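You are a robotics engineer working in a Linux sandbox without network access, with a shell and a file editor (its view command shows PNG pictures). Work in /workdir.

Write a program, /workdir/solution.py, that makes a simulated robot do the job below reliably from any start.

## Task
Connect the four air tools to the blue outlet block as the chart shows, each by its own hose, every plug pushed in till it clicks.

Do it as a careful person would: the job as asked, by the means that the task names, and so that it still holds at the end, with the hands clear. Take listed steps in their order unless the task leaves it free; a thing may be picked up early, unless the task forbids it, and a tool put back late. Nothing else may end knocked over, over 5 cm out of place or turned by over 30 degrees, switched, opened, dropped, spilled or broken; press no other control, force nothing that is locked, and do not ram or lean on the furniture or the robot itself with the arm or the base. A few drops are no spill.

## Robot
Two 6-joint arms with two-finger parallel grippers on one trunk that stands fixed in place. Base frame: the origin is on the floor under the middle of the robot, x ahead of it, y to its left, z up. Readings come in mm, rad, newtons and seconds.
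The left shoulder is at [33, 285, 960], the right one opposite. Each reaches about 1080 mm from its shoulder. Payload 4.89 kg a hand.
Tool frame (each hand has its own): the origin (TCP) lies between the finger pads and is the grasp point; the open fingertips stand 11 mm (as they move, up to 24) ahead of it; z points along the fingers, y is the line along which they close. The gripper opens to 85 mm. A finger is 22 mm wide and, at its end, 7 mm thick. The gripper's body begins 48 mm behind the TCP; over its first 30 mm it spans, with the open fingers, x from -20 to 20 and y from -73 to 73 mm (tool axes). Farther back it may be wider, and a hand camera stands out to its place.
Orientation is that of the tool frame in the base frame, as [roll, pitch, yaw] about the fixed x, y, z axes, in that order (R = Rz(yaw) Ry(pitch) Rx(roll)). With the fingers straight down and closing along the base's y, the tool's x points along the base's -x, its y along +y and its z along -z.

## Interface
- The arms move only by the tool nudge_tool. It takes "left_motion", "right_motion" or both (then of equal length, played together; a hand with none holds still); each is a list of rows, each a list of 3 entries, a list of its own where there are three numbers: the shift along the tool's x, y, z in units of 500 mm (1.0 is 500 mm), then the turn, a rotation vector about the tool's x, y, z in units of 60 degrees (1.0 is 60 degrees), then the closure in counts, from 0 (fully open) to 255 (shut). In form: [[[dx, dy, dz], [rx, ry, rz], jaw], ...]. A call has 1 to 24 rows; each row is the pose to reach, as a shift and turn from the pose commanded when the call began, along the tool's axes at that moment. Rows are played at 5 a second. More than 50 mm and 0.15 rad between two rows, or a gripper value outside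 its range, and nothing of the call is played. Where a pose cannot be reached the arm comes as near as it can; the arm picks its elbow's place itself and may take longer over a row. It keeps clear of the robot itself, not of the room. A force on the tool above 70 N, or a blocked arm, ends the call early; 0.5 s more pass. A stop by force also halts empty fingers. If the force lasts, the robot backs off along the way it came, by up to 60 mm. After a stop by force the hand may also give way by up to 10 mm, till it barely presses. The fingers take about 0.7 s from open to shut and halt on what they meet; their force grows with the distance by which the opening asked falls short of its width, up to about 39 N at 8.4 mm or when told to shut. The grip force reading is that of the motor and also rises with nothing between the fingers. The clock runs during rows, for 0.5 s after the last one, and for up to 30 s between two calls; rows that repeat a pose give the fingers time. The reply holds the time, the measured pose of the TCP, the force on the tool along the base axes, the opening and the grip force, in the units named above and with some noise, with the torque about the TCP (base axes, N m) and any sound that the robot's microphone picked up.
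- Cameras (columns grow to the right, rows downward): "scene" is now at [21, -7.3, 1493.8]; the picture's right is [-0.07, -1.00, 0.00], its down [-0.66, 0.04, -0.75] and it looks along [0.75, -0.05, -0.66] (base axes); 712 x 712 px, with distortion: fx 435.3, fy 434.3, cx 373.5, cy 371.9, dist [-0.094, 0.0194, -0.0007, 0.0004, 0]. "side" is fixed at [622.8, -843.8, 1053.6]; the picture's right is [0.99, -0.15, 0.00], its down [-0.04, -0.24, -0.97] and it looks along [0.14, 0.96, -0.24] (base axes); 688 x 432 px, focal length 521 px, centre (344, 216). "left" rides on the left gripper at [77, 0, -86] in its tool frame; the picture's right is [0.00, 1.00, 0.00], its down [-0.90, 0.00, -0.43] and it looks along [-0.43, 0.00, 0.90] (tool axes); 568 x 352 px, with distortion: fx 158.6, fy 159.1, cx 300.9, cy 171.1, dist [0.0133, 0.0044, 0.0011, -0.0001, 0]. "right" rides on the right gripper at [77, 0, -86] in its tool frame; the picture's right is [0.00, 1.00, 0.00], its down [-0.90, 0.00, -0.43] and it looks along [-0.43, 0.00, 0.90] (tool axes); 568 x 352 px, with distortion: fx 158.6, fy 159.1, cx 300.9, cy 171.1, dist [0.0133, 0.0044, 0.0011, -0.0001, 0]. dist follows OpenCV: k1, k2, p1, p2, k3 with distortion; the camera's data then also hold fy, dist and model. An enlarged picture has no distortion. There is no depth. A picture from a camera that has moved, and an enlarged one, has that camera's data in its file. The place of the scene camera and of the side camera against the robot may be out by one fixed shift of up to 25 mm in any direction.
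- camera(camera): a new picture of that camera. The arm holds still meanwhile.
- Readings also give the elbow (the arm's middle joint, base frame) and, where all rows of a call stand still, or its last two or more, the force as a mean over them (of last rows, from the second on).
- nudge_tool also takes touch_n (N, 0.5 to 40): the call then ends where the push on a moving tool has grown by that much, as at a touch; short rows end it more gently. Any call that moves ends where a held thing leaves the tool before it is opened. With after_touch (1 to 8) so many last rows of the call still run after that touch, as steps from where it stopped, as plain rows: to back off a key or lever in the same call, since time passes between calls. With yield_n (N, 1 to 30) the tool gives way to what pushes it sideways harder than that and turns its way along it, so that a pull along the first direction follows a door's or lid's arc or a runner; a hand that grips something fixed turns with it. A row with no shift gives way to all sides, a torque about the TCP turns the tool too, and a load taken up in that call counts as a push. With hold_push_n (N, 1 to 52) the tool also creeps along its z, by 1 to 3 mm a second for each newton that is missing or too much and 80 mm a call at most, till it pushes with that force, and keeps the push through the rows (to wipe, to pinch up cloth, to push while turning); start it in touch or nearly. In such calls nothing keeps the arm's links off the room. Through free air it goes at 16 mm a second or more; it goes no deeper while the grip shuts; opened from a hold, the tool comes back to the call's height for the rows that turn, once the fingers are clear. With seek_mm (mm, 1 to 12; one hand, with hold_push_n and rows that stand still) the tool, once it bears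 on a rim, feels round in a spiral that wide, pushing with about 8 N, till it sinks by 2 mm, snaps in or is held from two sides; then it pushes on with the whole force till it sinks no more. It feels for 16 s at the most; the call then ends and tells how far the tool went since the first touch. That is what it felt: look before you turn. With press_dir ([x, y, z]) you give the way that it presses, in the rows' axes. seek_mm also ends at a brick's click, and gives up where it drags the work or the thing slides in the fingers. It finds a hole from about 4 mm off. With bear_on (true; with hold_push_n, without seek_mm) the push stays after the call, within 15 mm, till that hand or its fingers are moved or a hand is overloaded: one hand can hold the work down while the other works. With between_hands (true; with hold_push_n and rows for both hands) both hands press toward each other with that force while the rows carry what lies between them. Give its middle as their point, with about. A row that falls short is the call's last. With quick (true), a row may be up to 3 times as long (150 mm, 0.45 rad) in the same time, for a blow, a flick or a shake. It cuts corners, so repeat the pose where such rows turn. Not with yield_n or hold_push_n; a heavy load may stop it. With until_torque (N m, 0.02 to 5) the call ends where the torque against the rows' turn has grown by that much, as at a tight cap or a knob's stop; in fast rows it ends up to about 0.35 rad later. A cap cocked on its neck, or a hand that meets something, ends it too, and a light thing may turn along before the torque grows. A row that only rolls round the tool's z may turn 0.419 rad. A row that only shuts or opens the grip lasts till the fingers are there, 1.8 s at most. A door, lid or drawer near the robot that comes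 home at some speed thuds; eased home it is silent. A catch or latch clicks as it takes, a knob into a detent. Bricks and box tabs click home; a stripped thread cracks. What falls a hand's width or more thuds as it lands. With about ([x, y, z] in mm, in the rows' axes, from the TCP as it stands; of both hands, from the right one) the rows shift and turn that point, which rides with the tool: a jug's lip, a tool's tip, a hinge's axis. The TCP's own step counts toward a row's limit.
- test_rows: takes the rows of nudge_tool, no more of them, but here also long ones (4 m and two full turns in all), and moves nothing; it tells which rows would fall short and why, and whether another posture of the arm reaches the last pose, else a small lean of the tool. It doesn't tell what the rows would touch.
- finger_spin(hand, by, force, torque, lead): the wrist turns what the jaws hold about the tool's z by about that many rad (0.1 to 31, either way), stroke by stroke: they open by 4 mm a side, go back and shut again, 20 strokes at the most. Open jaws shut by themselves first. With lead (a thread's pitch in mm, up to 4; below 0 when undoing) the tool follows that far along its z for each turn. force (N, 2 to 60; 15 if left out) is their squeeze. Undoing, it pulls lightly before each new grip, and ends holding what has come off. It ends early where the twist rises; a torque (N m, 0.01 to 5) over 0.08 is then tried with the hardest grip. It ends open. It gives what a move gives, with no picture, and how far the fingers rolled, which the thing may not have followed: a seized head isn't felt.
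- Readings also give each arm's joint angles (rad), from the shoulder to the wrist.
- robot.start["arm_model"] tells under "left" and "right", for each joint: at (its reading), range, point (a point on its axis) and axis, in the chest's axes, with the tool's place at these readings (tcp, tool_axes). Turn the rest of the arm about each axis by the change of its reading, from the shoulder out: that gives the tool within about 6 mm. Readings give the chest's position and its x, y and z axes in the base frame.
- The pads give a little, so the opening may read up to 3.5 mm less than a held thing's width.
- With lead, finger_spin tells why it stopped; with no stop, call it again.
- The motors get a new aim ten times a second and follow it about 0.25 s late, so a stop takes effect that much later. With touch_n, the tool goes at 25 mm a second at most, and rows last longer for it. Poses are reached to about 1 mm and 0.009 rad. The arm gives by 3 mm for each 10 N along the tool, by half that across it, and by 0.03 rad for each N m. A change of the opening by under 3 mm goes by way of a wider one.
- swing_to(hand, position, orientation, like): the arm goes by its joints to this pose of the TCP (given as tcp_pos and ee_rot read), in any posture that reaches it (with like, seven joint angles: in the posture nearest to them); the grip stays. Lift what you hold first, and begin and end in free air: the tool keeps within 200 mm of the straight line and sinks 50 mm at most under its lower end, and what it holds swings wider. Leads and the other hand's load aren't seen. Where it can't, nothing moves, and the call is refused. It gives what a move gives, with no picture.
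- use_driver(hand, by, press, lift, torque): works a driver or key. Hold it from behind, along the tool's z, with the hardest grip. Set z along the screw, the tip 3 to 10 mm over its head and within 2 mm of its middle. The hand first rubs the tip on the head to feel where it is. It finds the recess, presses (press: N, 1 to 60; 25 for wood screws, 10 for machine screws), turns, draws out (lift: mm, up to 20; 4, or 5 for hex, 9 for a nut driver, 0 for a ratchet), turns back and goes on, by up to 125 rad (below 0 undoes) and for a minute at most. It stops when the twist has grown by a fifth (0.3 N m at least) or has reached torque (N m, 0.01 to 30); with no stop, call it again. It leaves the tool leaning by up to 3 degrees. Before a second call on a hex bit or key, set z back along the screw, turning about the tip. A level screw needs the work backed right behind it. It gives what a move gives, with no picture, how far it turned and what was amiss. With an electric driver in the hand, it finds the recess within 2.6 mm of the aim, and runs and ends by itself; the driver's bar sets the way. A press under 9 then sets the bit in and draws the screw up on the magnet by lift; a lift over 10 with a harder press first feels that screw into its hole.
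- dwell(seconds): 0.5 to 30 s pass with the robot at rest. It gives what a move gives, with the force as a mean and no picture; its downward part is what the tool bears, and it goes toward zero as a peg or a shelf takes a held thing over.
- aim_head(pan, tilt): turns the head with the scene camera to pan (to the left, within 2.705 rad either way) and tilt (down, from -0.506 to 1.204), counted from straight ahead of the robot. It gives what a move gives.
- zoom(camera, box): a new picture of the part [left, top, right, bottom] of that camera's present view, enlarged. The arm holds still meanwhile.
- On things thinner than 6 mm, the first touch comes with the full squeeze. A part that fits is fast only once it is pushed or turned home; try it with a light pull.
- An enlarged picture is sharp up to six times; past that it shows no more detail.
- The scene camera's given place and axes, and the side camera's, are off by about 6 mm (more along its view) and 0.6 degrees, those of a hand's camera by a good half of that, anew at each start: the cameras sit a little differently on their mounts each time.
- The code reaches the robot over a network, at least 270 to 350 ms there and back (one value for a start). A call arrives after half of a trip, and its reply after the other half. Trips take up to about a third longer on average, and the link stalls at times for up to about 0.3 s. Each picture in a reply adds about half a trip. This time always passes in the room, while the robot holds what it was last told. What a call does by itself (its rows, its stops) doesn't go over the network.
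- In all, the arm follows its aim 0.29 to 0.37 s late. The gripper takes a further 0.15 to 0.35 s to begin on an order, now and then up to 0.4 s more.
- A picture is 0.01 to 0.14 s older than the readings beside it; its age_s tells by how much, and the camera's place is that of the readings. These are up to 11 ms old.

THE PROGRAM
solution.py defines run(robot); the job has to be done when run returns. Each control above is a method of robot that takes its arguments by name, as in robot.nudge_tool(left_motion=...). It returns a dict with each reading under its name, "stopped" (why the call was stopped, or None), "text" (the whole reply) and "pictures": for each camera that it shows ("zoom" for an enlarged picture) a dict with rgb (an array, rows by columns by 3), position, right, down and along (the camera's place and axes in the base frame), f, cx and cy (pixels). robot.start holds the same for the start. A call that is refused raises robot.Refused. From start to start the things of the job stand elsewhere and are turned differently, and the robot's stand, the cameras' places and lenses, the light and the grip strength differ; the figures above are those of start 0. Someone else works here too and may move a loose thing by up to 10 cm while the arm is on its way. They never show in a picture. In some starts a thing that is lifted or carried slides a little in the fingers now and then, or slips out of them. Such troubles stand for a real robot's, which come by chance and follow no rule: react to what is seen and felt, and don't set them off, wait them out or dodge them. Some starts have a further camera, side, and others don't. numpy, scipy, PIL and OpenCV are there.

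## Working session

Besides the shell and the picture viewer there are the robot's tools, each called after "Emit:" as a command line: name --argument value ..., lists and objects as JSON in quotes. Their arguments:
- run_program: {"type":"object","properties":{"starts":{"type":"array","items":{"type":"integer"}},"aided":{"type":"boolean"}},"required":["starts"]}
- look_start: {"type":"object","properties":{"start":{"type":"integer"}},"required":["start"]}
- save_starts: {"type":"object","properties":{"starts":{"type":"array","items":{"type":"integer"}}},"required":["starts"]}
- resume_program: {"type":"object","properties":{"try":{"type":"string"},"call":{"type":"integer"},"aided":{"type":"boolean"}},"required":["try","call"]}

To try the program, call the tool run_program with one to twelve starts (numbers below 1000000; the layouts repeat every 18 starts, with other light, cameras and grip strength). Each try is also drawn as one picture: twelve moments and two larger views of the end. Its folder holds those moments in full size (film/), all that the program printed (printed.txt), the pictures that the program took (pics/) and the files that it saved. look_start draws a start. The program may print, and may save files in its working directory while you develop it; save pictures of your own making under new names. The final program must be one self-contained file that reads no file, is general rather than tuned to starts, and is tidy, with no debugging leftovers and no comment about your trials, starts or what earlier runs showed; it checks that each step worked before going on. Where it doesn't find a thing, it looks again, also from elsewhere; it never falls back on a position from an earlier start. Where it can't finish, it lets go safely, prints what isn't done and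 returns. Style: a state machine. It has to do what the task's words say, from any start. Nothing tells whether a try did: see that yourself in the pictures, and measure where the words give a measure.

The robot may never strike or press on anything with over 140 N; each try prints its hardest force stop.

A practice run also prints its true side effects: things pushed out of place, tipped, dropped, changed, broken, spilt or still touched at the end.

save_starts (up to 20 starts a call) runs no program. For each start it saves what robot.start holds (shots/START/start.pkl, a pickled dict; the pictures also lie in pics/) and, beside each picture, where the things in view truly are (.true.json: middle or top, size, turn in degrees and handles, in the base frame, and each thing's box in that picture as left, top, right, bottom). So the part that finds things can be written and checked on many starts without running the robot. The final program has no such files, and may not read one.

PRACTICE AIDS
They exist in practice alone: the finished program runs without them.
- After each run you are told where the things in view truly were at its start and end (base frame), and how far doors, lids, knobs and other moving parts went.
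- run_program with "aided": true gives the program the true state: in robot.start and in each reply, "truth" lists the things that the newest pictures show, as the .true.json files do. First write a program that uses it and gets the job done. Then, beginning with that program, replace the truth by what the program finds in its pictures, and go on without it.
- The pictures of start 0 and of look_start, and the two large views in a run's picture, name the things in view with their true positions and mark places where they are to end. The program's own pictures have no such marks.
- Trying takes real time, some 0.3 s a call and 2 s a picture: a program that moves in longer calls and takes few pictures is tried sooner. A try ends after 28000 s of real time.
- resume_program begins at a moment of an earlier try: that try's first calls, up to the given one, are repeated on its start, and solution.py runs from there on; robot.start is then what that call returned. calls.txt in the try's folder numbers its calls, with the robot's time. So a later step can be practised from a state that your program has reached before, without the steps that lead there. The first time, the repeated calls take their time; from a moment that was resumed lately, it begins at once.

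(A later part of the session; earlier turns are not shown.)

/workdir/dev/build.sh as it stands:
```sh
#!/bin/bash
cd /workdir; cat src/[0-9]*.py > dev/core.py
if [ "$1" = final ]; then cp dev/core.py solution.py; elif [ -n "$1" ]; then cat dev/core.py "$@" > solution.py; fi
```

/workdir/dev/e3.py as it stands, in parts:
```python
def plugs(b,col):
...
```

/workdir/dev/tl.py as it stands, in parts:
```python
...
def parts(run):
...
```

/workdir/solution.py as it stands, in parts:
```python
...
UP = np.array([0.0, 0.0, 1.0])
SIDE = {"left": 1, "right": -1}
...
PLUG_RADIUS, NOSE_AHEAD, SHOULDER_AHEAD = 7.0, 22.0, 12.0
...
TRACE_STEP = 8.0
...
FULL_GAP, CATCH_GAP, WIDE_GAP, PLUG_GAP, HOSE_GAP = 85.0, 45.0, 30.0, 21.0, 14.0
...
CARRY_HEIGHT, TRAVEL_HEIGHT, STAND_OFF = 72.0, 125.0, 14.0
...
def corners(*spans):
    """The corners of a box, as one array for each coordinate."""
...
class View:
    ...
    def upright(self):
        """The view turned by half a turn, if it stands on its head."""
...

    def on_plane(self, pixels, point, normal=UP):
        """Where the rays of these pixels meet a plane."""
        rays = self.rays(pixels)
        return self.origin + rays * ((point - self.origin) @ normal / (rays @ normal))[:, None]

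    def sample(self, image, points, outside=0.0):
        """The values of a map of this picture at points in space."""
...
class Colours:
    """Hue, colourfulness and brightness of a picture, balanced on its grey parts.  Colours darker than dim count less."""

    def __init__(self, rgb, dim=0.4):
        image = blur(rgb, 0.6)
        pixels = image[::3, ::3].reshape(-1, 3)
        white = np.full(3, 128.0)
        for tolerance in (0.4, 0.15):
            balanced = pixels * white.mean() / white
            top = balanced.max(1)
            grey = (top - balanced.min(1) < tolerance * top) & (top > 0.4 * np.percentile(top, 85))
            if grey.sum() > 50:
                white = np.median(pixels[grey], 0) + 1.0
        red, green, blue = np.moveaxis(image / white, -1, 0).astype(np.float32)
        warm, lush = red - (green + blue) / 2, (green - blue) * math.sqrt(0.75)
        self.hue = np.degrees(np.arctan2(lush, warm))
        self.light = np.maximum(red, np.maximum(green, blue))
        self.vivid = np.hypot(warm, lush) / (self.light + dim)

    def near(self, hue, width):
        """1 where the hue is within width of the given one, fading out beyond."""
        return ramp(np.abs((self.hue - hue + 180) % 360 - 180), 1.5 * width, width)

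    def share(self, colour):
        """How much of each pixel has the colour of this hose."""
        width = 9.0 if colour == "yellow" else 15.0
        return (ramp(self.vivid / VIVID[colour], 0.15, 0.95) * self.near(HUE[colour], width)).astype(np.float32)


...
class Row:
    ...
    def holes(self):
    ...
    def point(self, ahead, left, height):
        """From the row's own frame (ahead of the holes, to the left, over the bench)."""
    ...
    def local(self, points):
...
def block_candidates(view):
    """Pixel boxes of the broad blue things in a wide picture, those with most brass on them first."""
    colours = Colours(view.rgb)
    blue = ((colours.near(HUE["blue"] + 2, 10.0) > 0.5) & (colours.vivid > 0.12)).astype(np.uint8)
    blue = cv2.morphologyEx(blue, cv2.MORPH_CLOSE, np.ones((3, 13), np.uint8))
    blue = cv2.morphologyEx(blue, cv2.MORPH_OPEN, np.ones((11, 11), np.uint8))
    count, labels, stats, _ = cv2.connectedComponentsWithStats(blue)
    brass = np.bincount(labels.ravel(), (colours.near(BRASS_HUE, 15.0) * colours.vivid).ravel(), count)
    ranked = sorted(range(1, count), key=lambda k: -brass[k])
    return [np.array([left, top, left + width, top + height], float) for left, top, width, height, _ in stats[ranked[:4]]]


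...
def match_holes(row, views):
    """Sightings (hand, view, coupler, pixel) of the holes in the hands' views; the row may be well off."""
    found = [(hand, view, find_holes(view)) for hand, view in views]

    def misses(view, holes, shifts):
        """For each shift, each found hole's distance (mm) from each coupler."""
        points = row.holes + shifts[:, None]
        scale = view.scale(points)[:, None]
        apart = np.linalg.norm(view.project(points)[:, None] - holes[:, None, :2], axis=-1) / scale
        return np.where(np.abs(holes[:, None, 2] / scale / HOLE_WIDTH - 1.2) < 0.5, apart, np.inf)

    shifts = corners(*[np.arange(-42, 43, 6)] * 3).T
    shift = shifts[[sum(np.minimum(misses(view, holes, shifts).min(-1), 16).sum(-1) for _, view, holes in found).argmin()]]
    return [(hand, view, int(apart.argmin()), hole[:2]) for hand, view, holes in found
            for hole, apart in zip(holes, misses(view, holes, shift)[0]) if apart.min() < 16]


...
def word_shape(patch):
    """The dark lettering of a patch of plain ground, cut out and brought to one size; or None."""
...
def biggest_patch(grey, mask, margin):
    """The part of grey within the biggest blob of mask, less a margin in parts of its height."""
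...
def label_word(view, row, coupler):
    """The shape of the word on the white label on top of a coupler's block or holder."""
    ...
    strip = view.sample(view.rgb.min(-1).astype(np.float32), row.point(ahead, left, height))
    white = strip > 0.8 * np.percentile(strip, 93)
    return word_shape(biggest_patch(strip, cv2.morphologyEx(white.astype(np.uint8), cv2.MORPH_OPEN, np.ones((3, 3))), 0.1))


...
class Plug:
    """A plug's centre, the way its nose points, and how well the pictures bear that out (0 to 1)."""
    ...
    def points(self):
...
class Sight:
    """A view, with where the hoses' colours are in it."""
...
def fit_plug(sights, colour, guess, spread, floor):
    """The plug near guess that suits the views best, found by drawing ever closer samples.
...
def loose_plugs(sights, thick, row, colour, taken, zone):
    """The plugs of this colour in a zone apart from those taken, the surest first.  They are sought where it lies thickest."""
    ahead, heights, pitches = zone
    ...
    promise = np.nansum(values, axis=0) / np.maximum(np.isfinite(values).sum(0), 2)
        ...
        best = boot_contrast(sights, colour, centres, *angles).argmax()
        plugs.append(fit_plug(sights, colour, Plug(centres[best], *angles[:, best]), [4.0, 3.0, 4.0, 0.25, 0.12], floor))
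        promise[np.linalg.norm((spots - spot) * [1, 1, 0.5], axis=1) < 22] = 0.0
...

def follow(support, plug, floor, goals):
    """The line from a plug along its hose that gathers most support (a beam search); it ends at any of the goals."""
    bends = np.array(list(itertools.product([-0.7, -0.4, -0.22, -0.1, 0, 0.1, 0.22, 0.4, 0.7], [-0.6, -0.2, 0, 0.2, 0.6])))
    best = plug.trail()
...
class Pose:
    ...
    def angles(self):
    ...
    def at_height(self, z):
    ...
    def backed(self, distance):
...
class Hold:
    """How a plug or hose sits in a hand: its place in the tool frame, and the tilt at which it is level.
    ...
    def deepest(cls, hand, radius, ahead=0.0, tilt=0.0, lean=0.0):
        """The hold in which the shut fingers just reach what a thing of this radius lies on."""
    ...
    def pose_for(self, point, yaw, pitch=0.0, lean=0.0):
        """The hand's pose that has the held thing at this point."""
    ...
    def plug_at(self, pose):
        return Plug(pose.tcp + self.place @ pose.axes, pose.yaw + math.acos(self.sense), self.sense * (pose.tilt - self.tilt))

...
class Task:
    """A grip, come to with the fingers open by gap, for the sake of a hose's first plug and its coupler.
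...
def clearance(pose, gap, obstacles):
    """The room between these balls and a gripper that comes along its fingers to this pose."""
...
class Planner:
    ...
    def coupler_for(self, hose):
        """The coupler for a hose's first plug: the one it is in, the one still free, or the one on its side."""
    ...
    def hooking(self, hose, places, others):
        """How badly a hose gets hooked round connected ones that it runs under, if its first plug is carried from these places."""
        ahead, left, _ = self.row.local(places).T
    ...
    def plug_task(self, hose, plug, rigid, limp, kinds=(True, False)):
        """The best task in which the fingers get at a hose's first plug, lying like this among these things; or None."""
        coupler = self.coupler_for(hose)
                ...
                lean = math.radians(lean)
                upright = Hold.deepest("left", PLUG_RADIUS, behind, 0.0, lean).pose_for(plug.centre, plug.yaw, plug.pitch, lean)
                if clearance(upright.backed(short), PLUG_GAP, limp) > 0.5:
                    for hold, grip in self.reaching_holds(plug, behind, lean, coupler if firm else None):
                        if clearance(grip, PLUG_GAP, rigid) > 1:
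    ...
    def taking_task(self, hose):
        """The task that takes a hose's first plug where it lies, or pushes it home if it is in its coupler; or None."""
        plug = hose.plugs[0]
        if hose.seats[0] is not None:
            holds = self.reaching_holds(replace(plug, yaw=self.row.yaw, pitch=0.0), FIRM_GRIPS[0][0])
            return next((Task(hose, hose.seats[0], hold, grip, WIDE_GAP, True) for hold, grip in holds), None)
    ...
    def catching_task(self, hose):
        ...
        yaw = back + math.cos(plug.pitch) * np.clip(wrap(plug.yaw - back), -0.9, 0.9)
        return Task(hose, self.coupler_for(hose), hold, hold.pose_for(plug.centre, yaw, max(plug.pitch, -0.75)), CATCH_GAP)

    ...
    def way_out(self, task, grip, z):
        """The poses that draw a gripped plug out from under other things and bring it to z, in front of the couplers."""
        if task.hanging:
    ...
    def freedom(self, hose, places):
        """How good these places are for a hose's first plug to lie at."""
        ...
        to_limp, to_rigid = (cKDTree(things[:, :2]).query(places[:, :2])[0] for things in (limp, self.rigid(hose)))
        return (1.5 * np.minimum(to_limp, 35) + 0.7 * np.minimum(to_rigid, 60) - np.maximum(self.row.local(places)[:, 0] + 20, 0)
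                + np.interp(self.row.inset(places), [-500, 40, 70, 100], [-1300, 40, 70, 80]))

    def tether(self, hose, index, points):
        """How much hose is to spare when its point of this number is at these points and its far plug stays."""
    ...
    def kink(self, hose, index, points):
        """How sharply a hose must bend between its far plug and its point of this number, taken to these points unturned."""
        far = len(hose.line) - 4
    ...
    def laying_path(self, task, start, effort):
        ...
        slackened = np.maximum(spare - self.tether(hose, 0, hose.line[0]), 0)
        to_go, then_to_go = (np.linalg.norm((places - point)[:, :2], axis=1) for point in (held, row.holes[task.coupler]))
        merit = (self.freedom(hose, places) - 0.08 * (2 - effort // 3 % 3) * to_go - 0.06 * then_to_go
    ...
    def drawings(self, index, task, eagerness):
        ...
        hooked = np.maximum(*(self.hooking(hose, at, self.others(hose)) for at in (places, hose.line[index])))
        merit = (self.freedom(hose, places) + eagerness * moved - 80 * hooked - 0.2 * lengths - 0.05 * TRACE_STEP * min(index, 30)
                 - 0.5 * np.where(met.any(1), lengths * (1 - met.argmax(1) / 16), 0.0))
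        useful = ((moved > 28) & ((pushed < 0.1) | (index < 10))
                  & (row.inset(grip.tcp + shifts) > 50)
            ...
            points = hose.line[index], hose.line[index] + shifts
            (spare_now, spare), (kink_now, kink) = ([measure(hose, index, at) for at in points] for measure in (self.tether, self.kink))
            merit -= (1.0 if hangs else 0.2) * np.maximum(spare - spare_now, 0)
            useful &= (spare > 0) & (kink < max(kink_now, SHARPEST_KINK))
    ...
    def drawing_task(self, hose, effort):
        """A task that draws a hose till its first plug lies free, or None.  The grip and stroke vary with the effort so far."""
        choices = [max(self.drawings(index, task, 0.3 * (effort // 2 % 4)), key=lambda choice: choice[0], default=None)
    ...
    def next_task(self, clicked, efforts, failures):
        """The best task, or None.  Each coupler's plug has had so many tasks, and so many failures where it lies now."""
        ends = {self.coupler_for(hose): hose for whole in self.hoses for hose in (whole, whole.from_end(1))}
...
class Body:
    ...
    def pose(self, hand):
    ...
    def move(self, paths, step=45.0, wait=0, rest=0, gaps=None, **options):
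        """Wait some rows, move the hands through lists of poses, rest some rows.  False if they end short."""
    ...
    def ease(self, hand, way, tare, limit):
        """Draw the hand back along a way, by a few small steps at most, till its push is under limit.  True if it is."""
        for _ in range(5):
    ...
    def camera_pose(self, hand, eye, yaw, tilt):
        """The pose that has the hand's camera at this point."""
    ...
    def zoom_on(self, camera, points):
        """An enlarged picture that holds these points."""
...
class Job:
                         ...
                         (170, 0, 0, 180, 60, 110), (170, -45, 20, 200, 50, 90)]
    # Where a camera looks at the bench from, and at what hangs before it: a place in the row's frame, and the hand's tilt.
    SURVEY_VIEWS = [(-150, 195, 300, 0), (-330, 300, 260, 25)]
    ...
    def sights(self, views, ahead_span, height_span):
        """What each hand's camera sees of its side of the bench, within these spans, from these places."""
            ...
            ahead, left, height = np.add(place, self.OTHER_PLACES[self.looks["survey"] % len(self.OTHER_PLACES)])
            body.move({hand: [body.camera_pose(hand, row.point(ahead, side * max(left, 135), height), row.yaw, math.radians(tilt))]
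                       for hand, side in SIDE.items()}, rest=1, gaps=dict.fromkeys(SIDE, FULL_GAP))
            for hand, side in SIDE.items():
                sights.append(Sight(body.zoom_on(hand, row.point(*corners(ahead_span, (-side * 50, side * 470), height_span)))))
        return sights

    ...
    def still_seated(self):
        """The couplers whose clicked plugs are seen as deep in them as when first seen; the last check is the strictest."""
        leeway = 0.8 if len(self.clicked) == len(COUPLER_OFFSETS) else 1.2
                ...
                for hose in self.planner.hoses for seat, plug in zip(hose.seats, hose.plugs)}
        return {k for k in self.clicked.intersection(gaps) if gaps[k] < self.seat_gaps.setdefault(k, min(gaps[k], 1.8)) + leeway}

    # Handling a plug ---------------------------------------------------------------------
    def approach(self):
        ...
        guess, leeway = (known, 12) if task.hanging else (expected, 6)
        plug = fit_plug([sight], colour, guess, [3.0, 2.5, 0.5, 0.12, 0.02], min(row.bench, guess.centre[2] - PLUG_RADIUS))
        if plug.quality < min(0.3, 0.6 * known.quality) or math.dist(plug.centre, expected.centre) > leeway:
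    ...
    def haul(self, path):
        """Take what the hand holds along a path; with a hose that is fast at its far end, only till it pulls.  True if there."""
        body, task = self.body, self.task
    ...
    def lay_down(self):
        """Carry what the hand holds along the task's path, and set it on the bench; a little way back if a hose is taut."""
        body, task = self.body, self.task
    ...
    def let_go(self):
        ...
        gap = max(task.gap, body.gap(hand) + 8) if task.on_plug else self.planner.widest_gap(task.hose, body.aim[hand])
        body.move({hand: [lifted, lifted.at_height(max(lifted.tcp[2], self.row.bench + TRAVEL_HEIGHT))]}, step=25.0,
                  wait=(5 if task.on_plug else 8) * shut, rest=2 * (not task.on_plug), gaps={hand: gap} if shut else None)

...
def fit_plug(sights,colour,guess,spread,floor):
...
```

```bash
cd /workdir/dev && cat ed.py && cat > tidy1.py <<'EOF'
import glob
def sub(old,new):
    hits=[f for f in glob.glob('/workdir/src/*.py') if old in open(f).read()]
    assert len(hits)==1,(old,hits)
    s=open(hits[0]).read(); assert s.count(old)==1,old
    open(hits[0],'w').write(s.replace(old,new))
sub('''    def on_plane(self, pixels, point, normal=UP):
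        """Where the rays of these pixels meet a plane."""
        rays = self.rays(pixels)
        return self.origin + rays * ((point - self.origin) @ normal / (rays @ normal))[:, None]

''','')
sub('"""Hue, colourfulness and brightness of a picture, balanced on its grey parts.  Colours darker than dim count less."""',
    '"""Hue, colourfulness and brightness of a picture, balanced on its greys.  Colours darker than dim count less."""')
sub('''    return [np.array([left, top, left + width, top + height], float) for left, top, width, height, _ in stats[ranked[:4]]]''',
'''    return [np.array([left, top, left + width, top + height], float)
            for left, top, width, height, _ in stats[ranked[:4]]]''')
sub('''    shift = shifts[[sum(np.minimum(misses(view, holes, shifts).min(-1), 16).sum(-1) for _, view, holes in found).argmin()]]
''','''    costs = sum(np.minimum(misses(view, holes, shifts).min(-1), 16).sum(-1) for _, view, holes in found)
    shift = shifts[[costs.argmin()]]
''')
sub('''    white = strip > 0.8 * np.percentile(strip, 93)
    return word_shape(biggest_patch(strip, cv2.morphologyEx(white.astype(np.uint8), cv2.MORPH_OPEN, np.ones((3, 3))), 0.1))''',
'''    white = (strip > 0.8 * np.percentile(strip, 93)).astype(np.uint8)
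    return word_shape(biggest_patch(strip, cv2.morphologyEx(white, cv2.MORPH_OPEN, np.ones((3, 3))), 0.1))''')
sub('"""The plugs of this colour in a zone apart from those taken, the surest first.  They are sought where it lies thickest."""',
    '"""The plugs of this colour in a zone, but for those taken, the surest first.  It lies thickest at a plug."""')
sub('''        plugs.append(fit_plug(sights, colour, Plug(centres[best], *angles[:, best]), [4.0, 3.0, 4.0, 0.25, 0.12], floor))''',
'''        guess = Plug(centres[best], *angles[:, best])
        plugs.append(fit_plug(sights, colour, guess, [4.0, 3.0, 4.0, 0.25, 0.12], floor))''')
sub('''np.array(list(itertools.product([-0.7, -0.4, -0.22, -0.1, 0, 0.1, 0.22, 0.4, 0.7], [-0.6, -0.2, 0, 0.2, 0.6])))''',
'''corners([-0.7, -0.4, -0.22, -0.1, 0, 0.1, 0.22, 0.4, 0.7], [-0.6, -0.2, 0, 0.2, 0.6]).T''')
sub('''        return Plug(pose.tcp + self.place @ pose.axes, pose.yaw + math.acos(self.sense), self.sense * (pose.tilt - self.tilt))''',
'''        centre = pose.tcp + self.place @ pose.axes
        return Plug(centre, pose.yaw + math.acos(self.sense), self.sense * (pose.tilt - self.tilt))''')
sub('"""How badly a hose gets hooked round connected ones that it runs under, if its first plug is carried from these places."""',
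    '"""How badly a hose hooks round connected ones that it runs under, if its first plug starts at these places."""')
sub('"""The best task in which the fingers get at a hose\'s first plug, lying like this among these things; or None."""',
    '"""The best task that gets the fingers at a hose\'s first plug, lying like this among these things; or None."""')
sub('''                upright = Hold.deepest("left", PLUG_RADIUS, behind, 0.0, lean).pose_for(plug.centre, plug.yaw, plug.pitch, lean)
                if clearance(upright.backed(short), PLUG_GAP, limp) > 0.5:''',
'''                upright = Hold.deepest("left", PLUG_RADIUS, behind, 0.0, lean)
                grip = upright.pose_for(plug.centre, plug.yaw, plug.pitch, lean)
                if clearance(grip.backed(short), PLUG_GAP, limp) > 0.5:''')
sub('''        plug = hose.plugs[0]
        hand = "left" if plug.centre[1] + 5 * (self.row.holes[self.coupler_for(hose), 1] - hose.line[-1, 1]) > 0 else "right"
''','''        plug, coupler = hose.plugs[0], self.coupler_for(hose)
        hand = "left" if plug.centre[1] + 5 * (self.row.holes[coupler, 1] - hose.line[-1, 1]) > 0 else "right"
''')
sub('Task(hose, self.coupler_for(hose), hold, hold.pose_for(plug.centre, yaw, max(plug.pitch, -0.75)), CATCH_GAP)',
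    'Task(hose, coupler, hold, hold.pose_for(plug.centre, yaw, max(plug.pitch, -0.75)), CATCH_GAP)')
sub('"""The poses that draw a gripped plug out from under other things and bring it to z, in front of the couplers."""',
    '"""The poses that draw a gripped plug out from under other things and lift it to z, before the couplers."""')
sub('''        return (1.5 * np.minimum(to_limp, 35) + 0.7 * np.minimum(to_rigid, 60) - np.maximum(self.row.local(places)[:, 0] + 20, 0)
''','''        return (1.5 * np.minimum(to_limp, 35) + 0.7 * np.minimum(to_rigid, 60)
                - np.maximum(self.row.local(places)[:, 0] + 20, 0)
''')
sub('"""How sharply a hose must bend between its far plug and its point of this number, taken to these points unturned."""',
    '"""How sharply a hose must bend from its far plug to its point of this number, shifted to these points."""')
sub('''        to_go, then_to_go = (np.linalg.norm((places - point)[:, :2], axis=1) for point in (held, row.holes[task.coupler]))''',
'''        to_go, then_to_go = (np.linalg.norm((places - at)[:, :2], axis=1) for at in (held, row.holes[task.coupler]))''')
sub('''        merit = (self.freedom(hose, places) + eagerness * moved - 80 * hooked - 0.2 * lengths - 0.05 * TRACE_STEP * min(index, 30)
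''','''        merit = (self.freedom(hose, places) + eagerness * moved - 80 * hooked
                 - 0.2 * lengths - 0.05 * TRACE_STEP * min(index, 30)
''')
sub('''            (spare_now, spare), (kink_now, kink) = ([measure(hose, index, at) for at in points] for measure in (self.tether, self.kink))
''','''            spare_now, spare = (self.tether(hose, index, at) for at in points)
            kink_now, kink = (self.kink(hose, index, at) for at in points)
''')
sub('"""A task that draws a hose till its first plug lies free, or None.  The grip and stroke vary with the effort so far."""',
    '"""A task that draws a hose till its first plug lies free, or None.  It varies with the effort so far."""')
sub('"""The best task, or None.  Each coupler\'s plug has had so many tasks, and so many failures where it lies now."""',
    '"""The best task, or None.  Each coupler\'s plug has had so many tasks, and so many failures where it lies."""')
sub('"""Draw the hand back along a way, by a few small steps at most, till its push is under limit.  True if it is."""',
    '"""Draw the hand back along a way, in a few small steps, till its push is under limit.  True if it is."""')
sub('''    # Where a camera looks at the bench from, and at what hangs before it: a place in the row's frame, and the hand's tilt.''',
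'''    # Where a camera looks at the bench from, and at what hangs before it: a place in the row's frame, and a tilt.''')
sub('''            body.move({hand: [body.camera_pose(hand, row.point(ahead, side * max(left, 135), height), row.yaw, math.radians(tilt))]
                       for hand, side in SIDE.items()}, rest=1, gaps=dict.fromkeys(SIDE, FULL_GAP))
            for hand, side in SIDE.items():
                sights.append(Sight(body.zoom_on(hand, row.point(*corners(ahead_span, (-side * 50, side * 470), height_span)))))
''','''            eyes = {hand: row.point(ahead, side * max(left, 135), height) for hand, side in SIDE.items()}
            body.move({hand: [body.camera_pose(hand, eye, row.yaw, math.radians(tilt))] for hand, eye in eyes.items()},
                      rest=1, gaps=dict.fromkeys(SIDE, FULL_GAP))
            for hand, side in SIDE.items():
                box = corners(ahead_span, (-side * 50, side * 470), height_span)
                sights.append(Sight(body.zoom_on(hand, row.point(*box))))
''')
sub('"""The couplers whose clicked plugs are seen as deep in them as when first seen; the last check is the strictest."""',
    '"""The couplers whose clicked plugs are seen as deep in them as at first; the last check is the strictest."""')
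sub('''        return {k for k in self.clicked.intersection(gaps) if gaps[k] < self.seat_gaps.setdefault(k, min(gaps[k], 1.8)) + leeway}''',
'''        return {k for k in self.clicked.intersection(gaps)
                if gaps[k] < self.seat_gaps.setdefault(k, min(gaps[k], 1.8)) + leeway}''')
sub('''        plug = fit_plug([sight], colour, guess, [3.0, 2.5, 0.5, 0.12, 0.02], min(row.bench, guess.centre[2] - PLUG_RADIUS))''',
'''        floor = min(row.bench, guess.centre[2] - PLUG_RADIUS)
        plug = fit_plug([sight], colour, guess, [3.0, 2.5, 0.5, 0.12, 0.02], floor)''')
sub('"""Take what the hand holds along a path; with a hose that is fast at its far end, only till it pulls.  True if there."""',
    '"""Take what the hand holds along a path; a hose that may be caught, only till it pulls.  True if there."""')
sub('"""Carry what the hand holds along the task\'s path, and set it on the bench; a little way back if a hose is taut."""',
    '"""Carry what the hand holds along the task\'s path and set it down; a little way back if a hose is taut."""')
sub('''        body.move({hand: [lifted, lifted.at_height(max(lifted.tcp[2], self.row.bench + TRAVEL_HEIGHT))]}, step=25.0,
                  wait=(5 if task.on_plug else 8) * shut, rest=2 * (not task.on_plug), gaps={hand: gap} if shut else None)''',
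'''        clear = lifted.at_height(max(lifted.tcp[2], self.row.bench + TRAVEL_HEIGHT))
        wait, rest = (5, 0) if task.on_plug else (8, 2)
        body.move({hand: [lifted, clear]}, step=25.0, wait=wait * shut, rest=rest, gaps={hand: gap} if shut else None)''')
EOF
python tidy1.py && ./build.sh && python lint.py 1 && ./build.sh final && python -c "
import ast;ast.parse(open('/workdir/solution.py').read())"; grep -n "open(\|pickle\|truth" /workdir/solution.py
```

```text
def sub(f,a,b):
    f='/workdir/'+f; s=open(f).read(); assert s.count(a)==1,(f,a,s.count(a)); open(f,'w').write(s.replace(a,b))
P='src/55_plan.py'; J='src/70_job.py'; H='src/10_head.py'; B='src/60_body.py'; HO='src/50_hoses.py'
1722 lines; 0 over 120
```

```bash
cd /workdir && cp -r src old/src_022 && cp solution.py old/final_022.py && md5sum solution.py
```

```text
1bde52b6bff91a0b6d7d23c64acd53e1  solution.py
```

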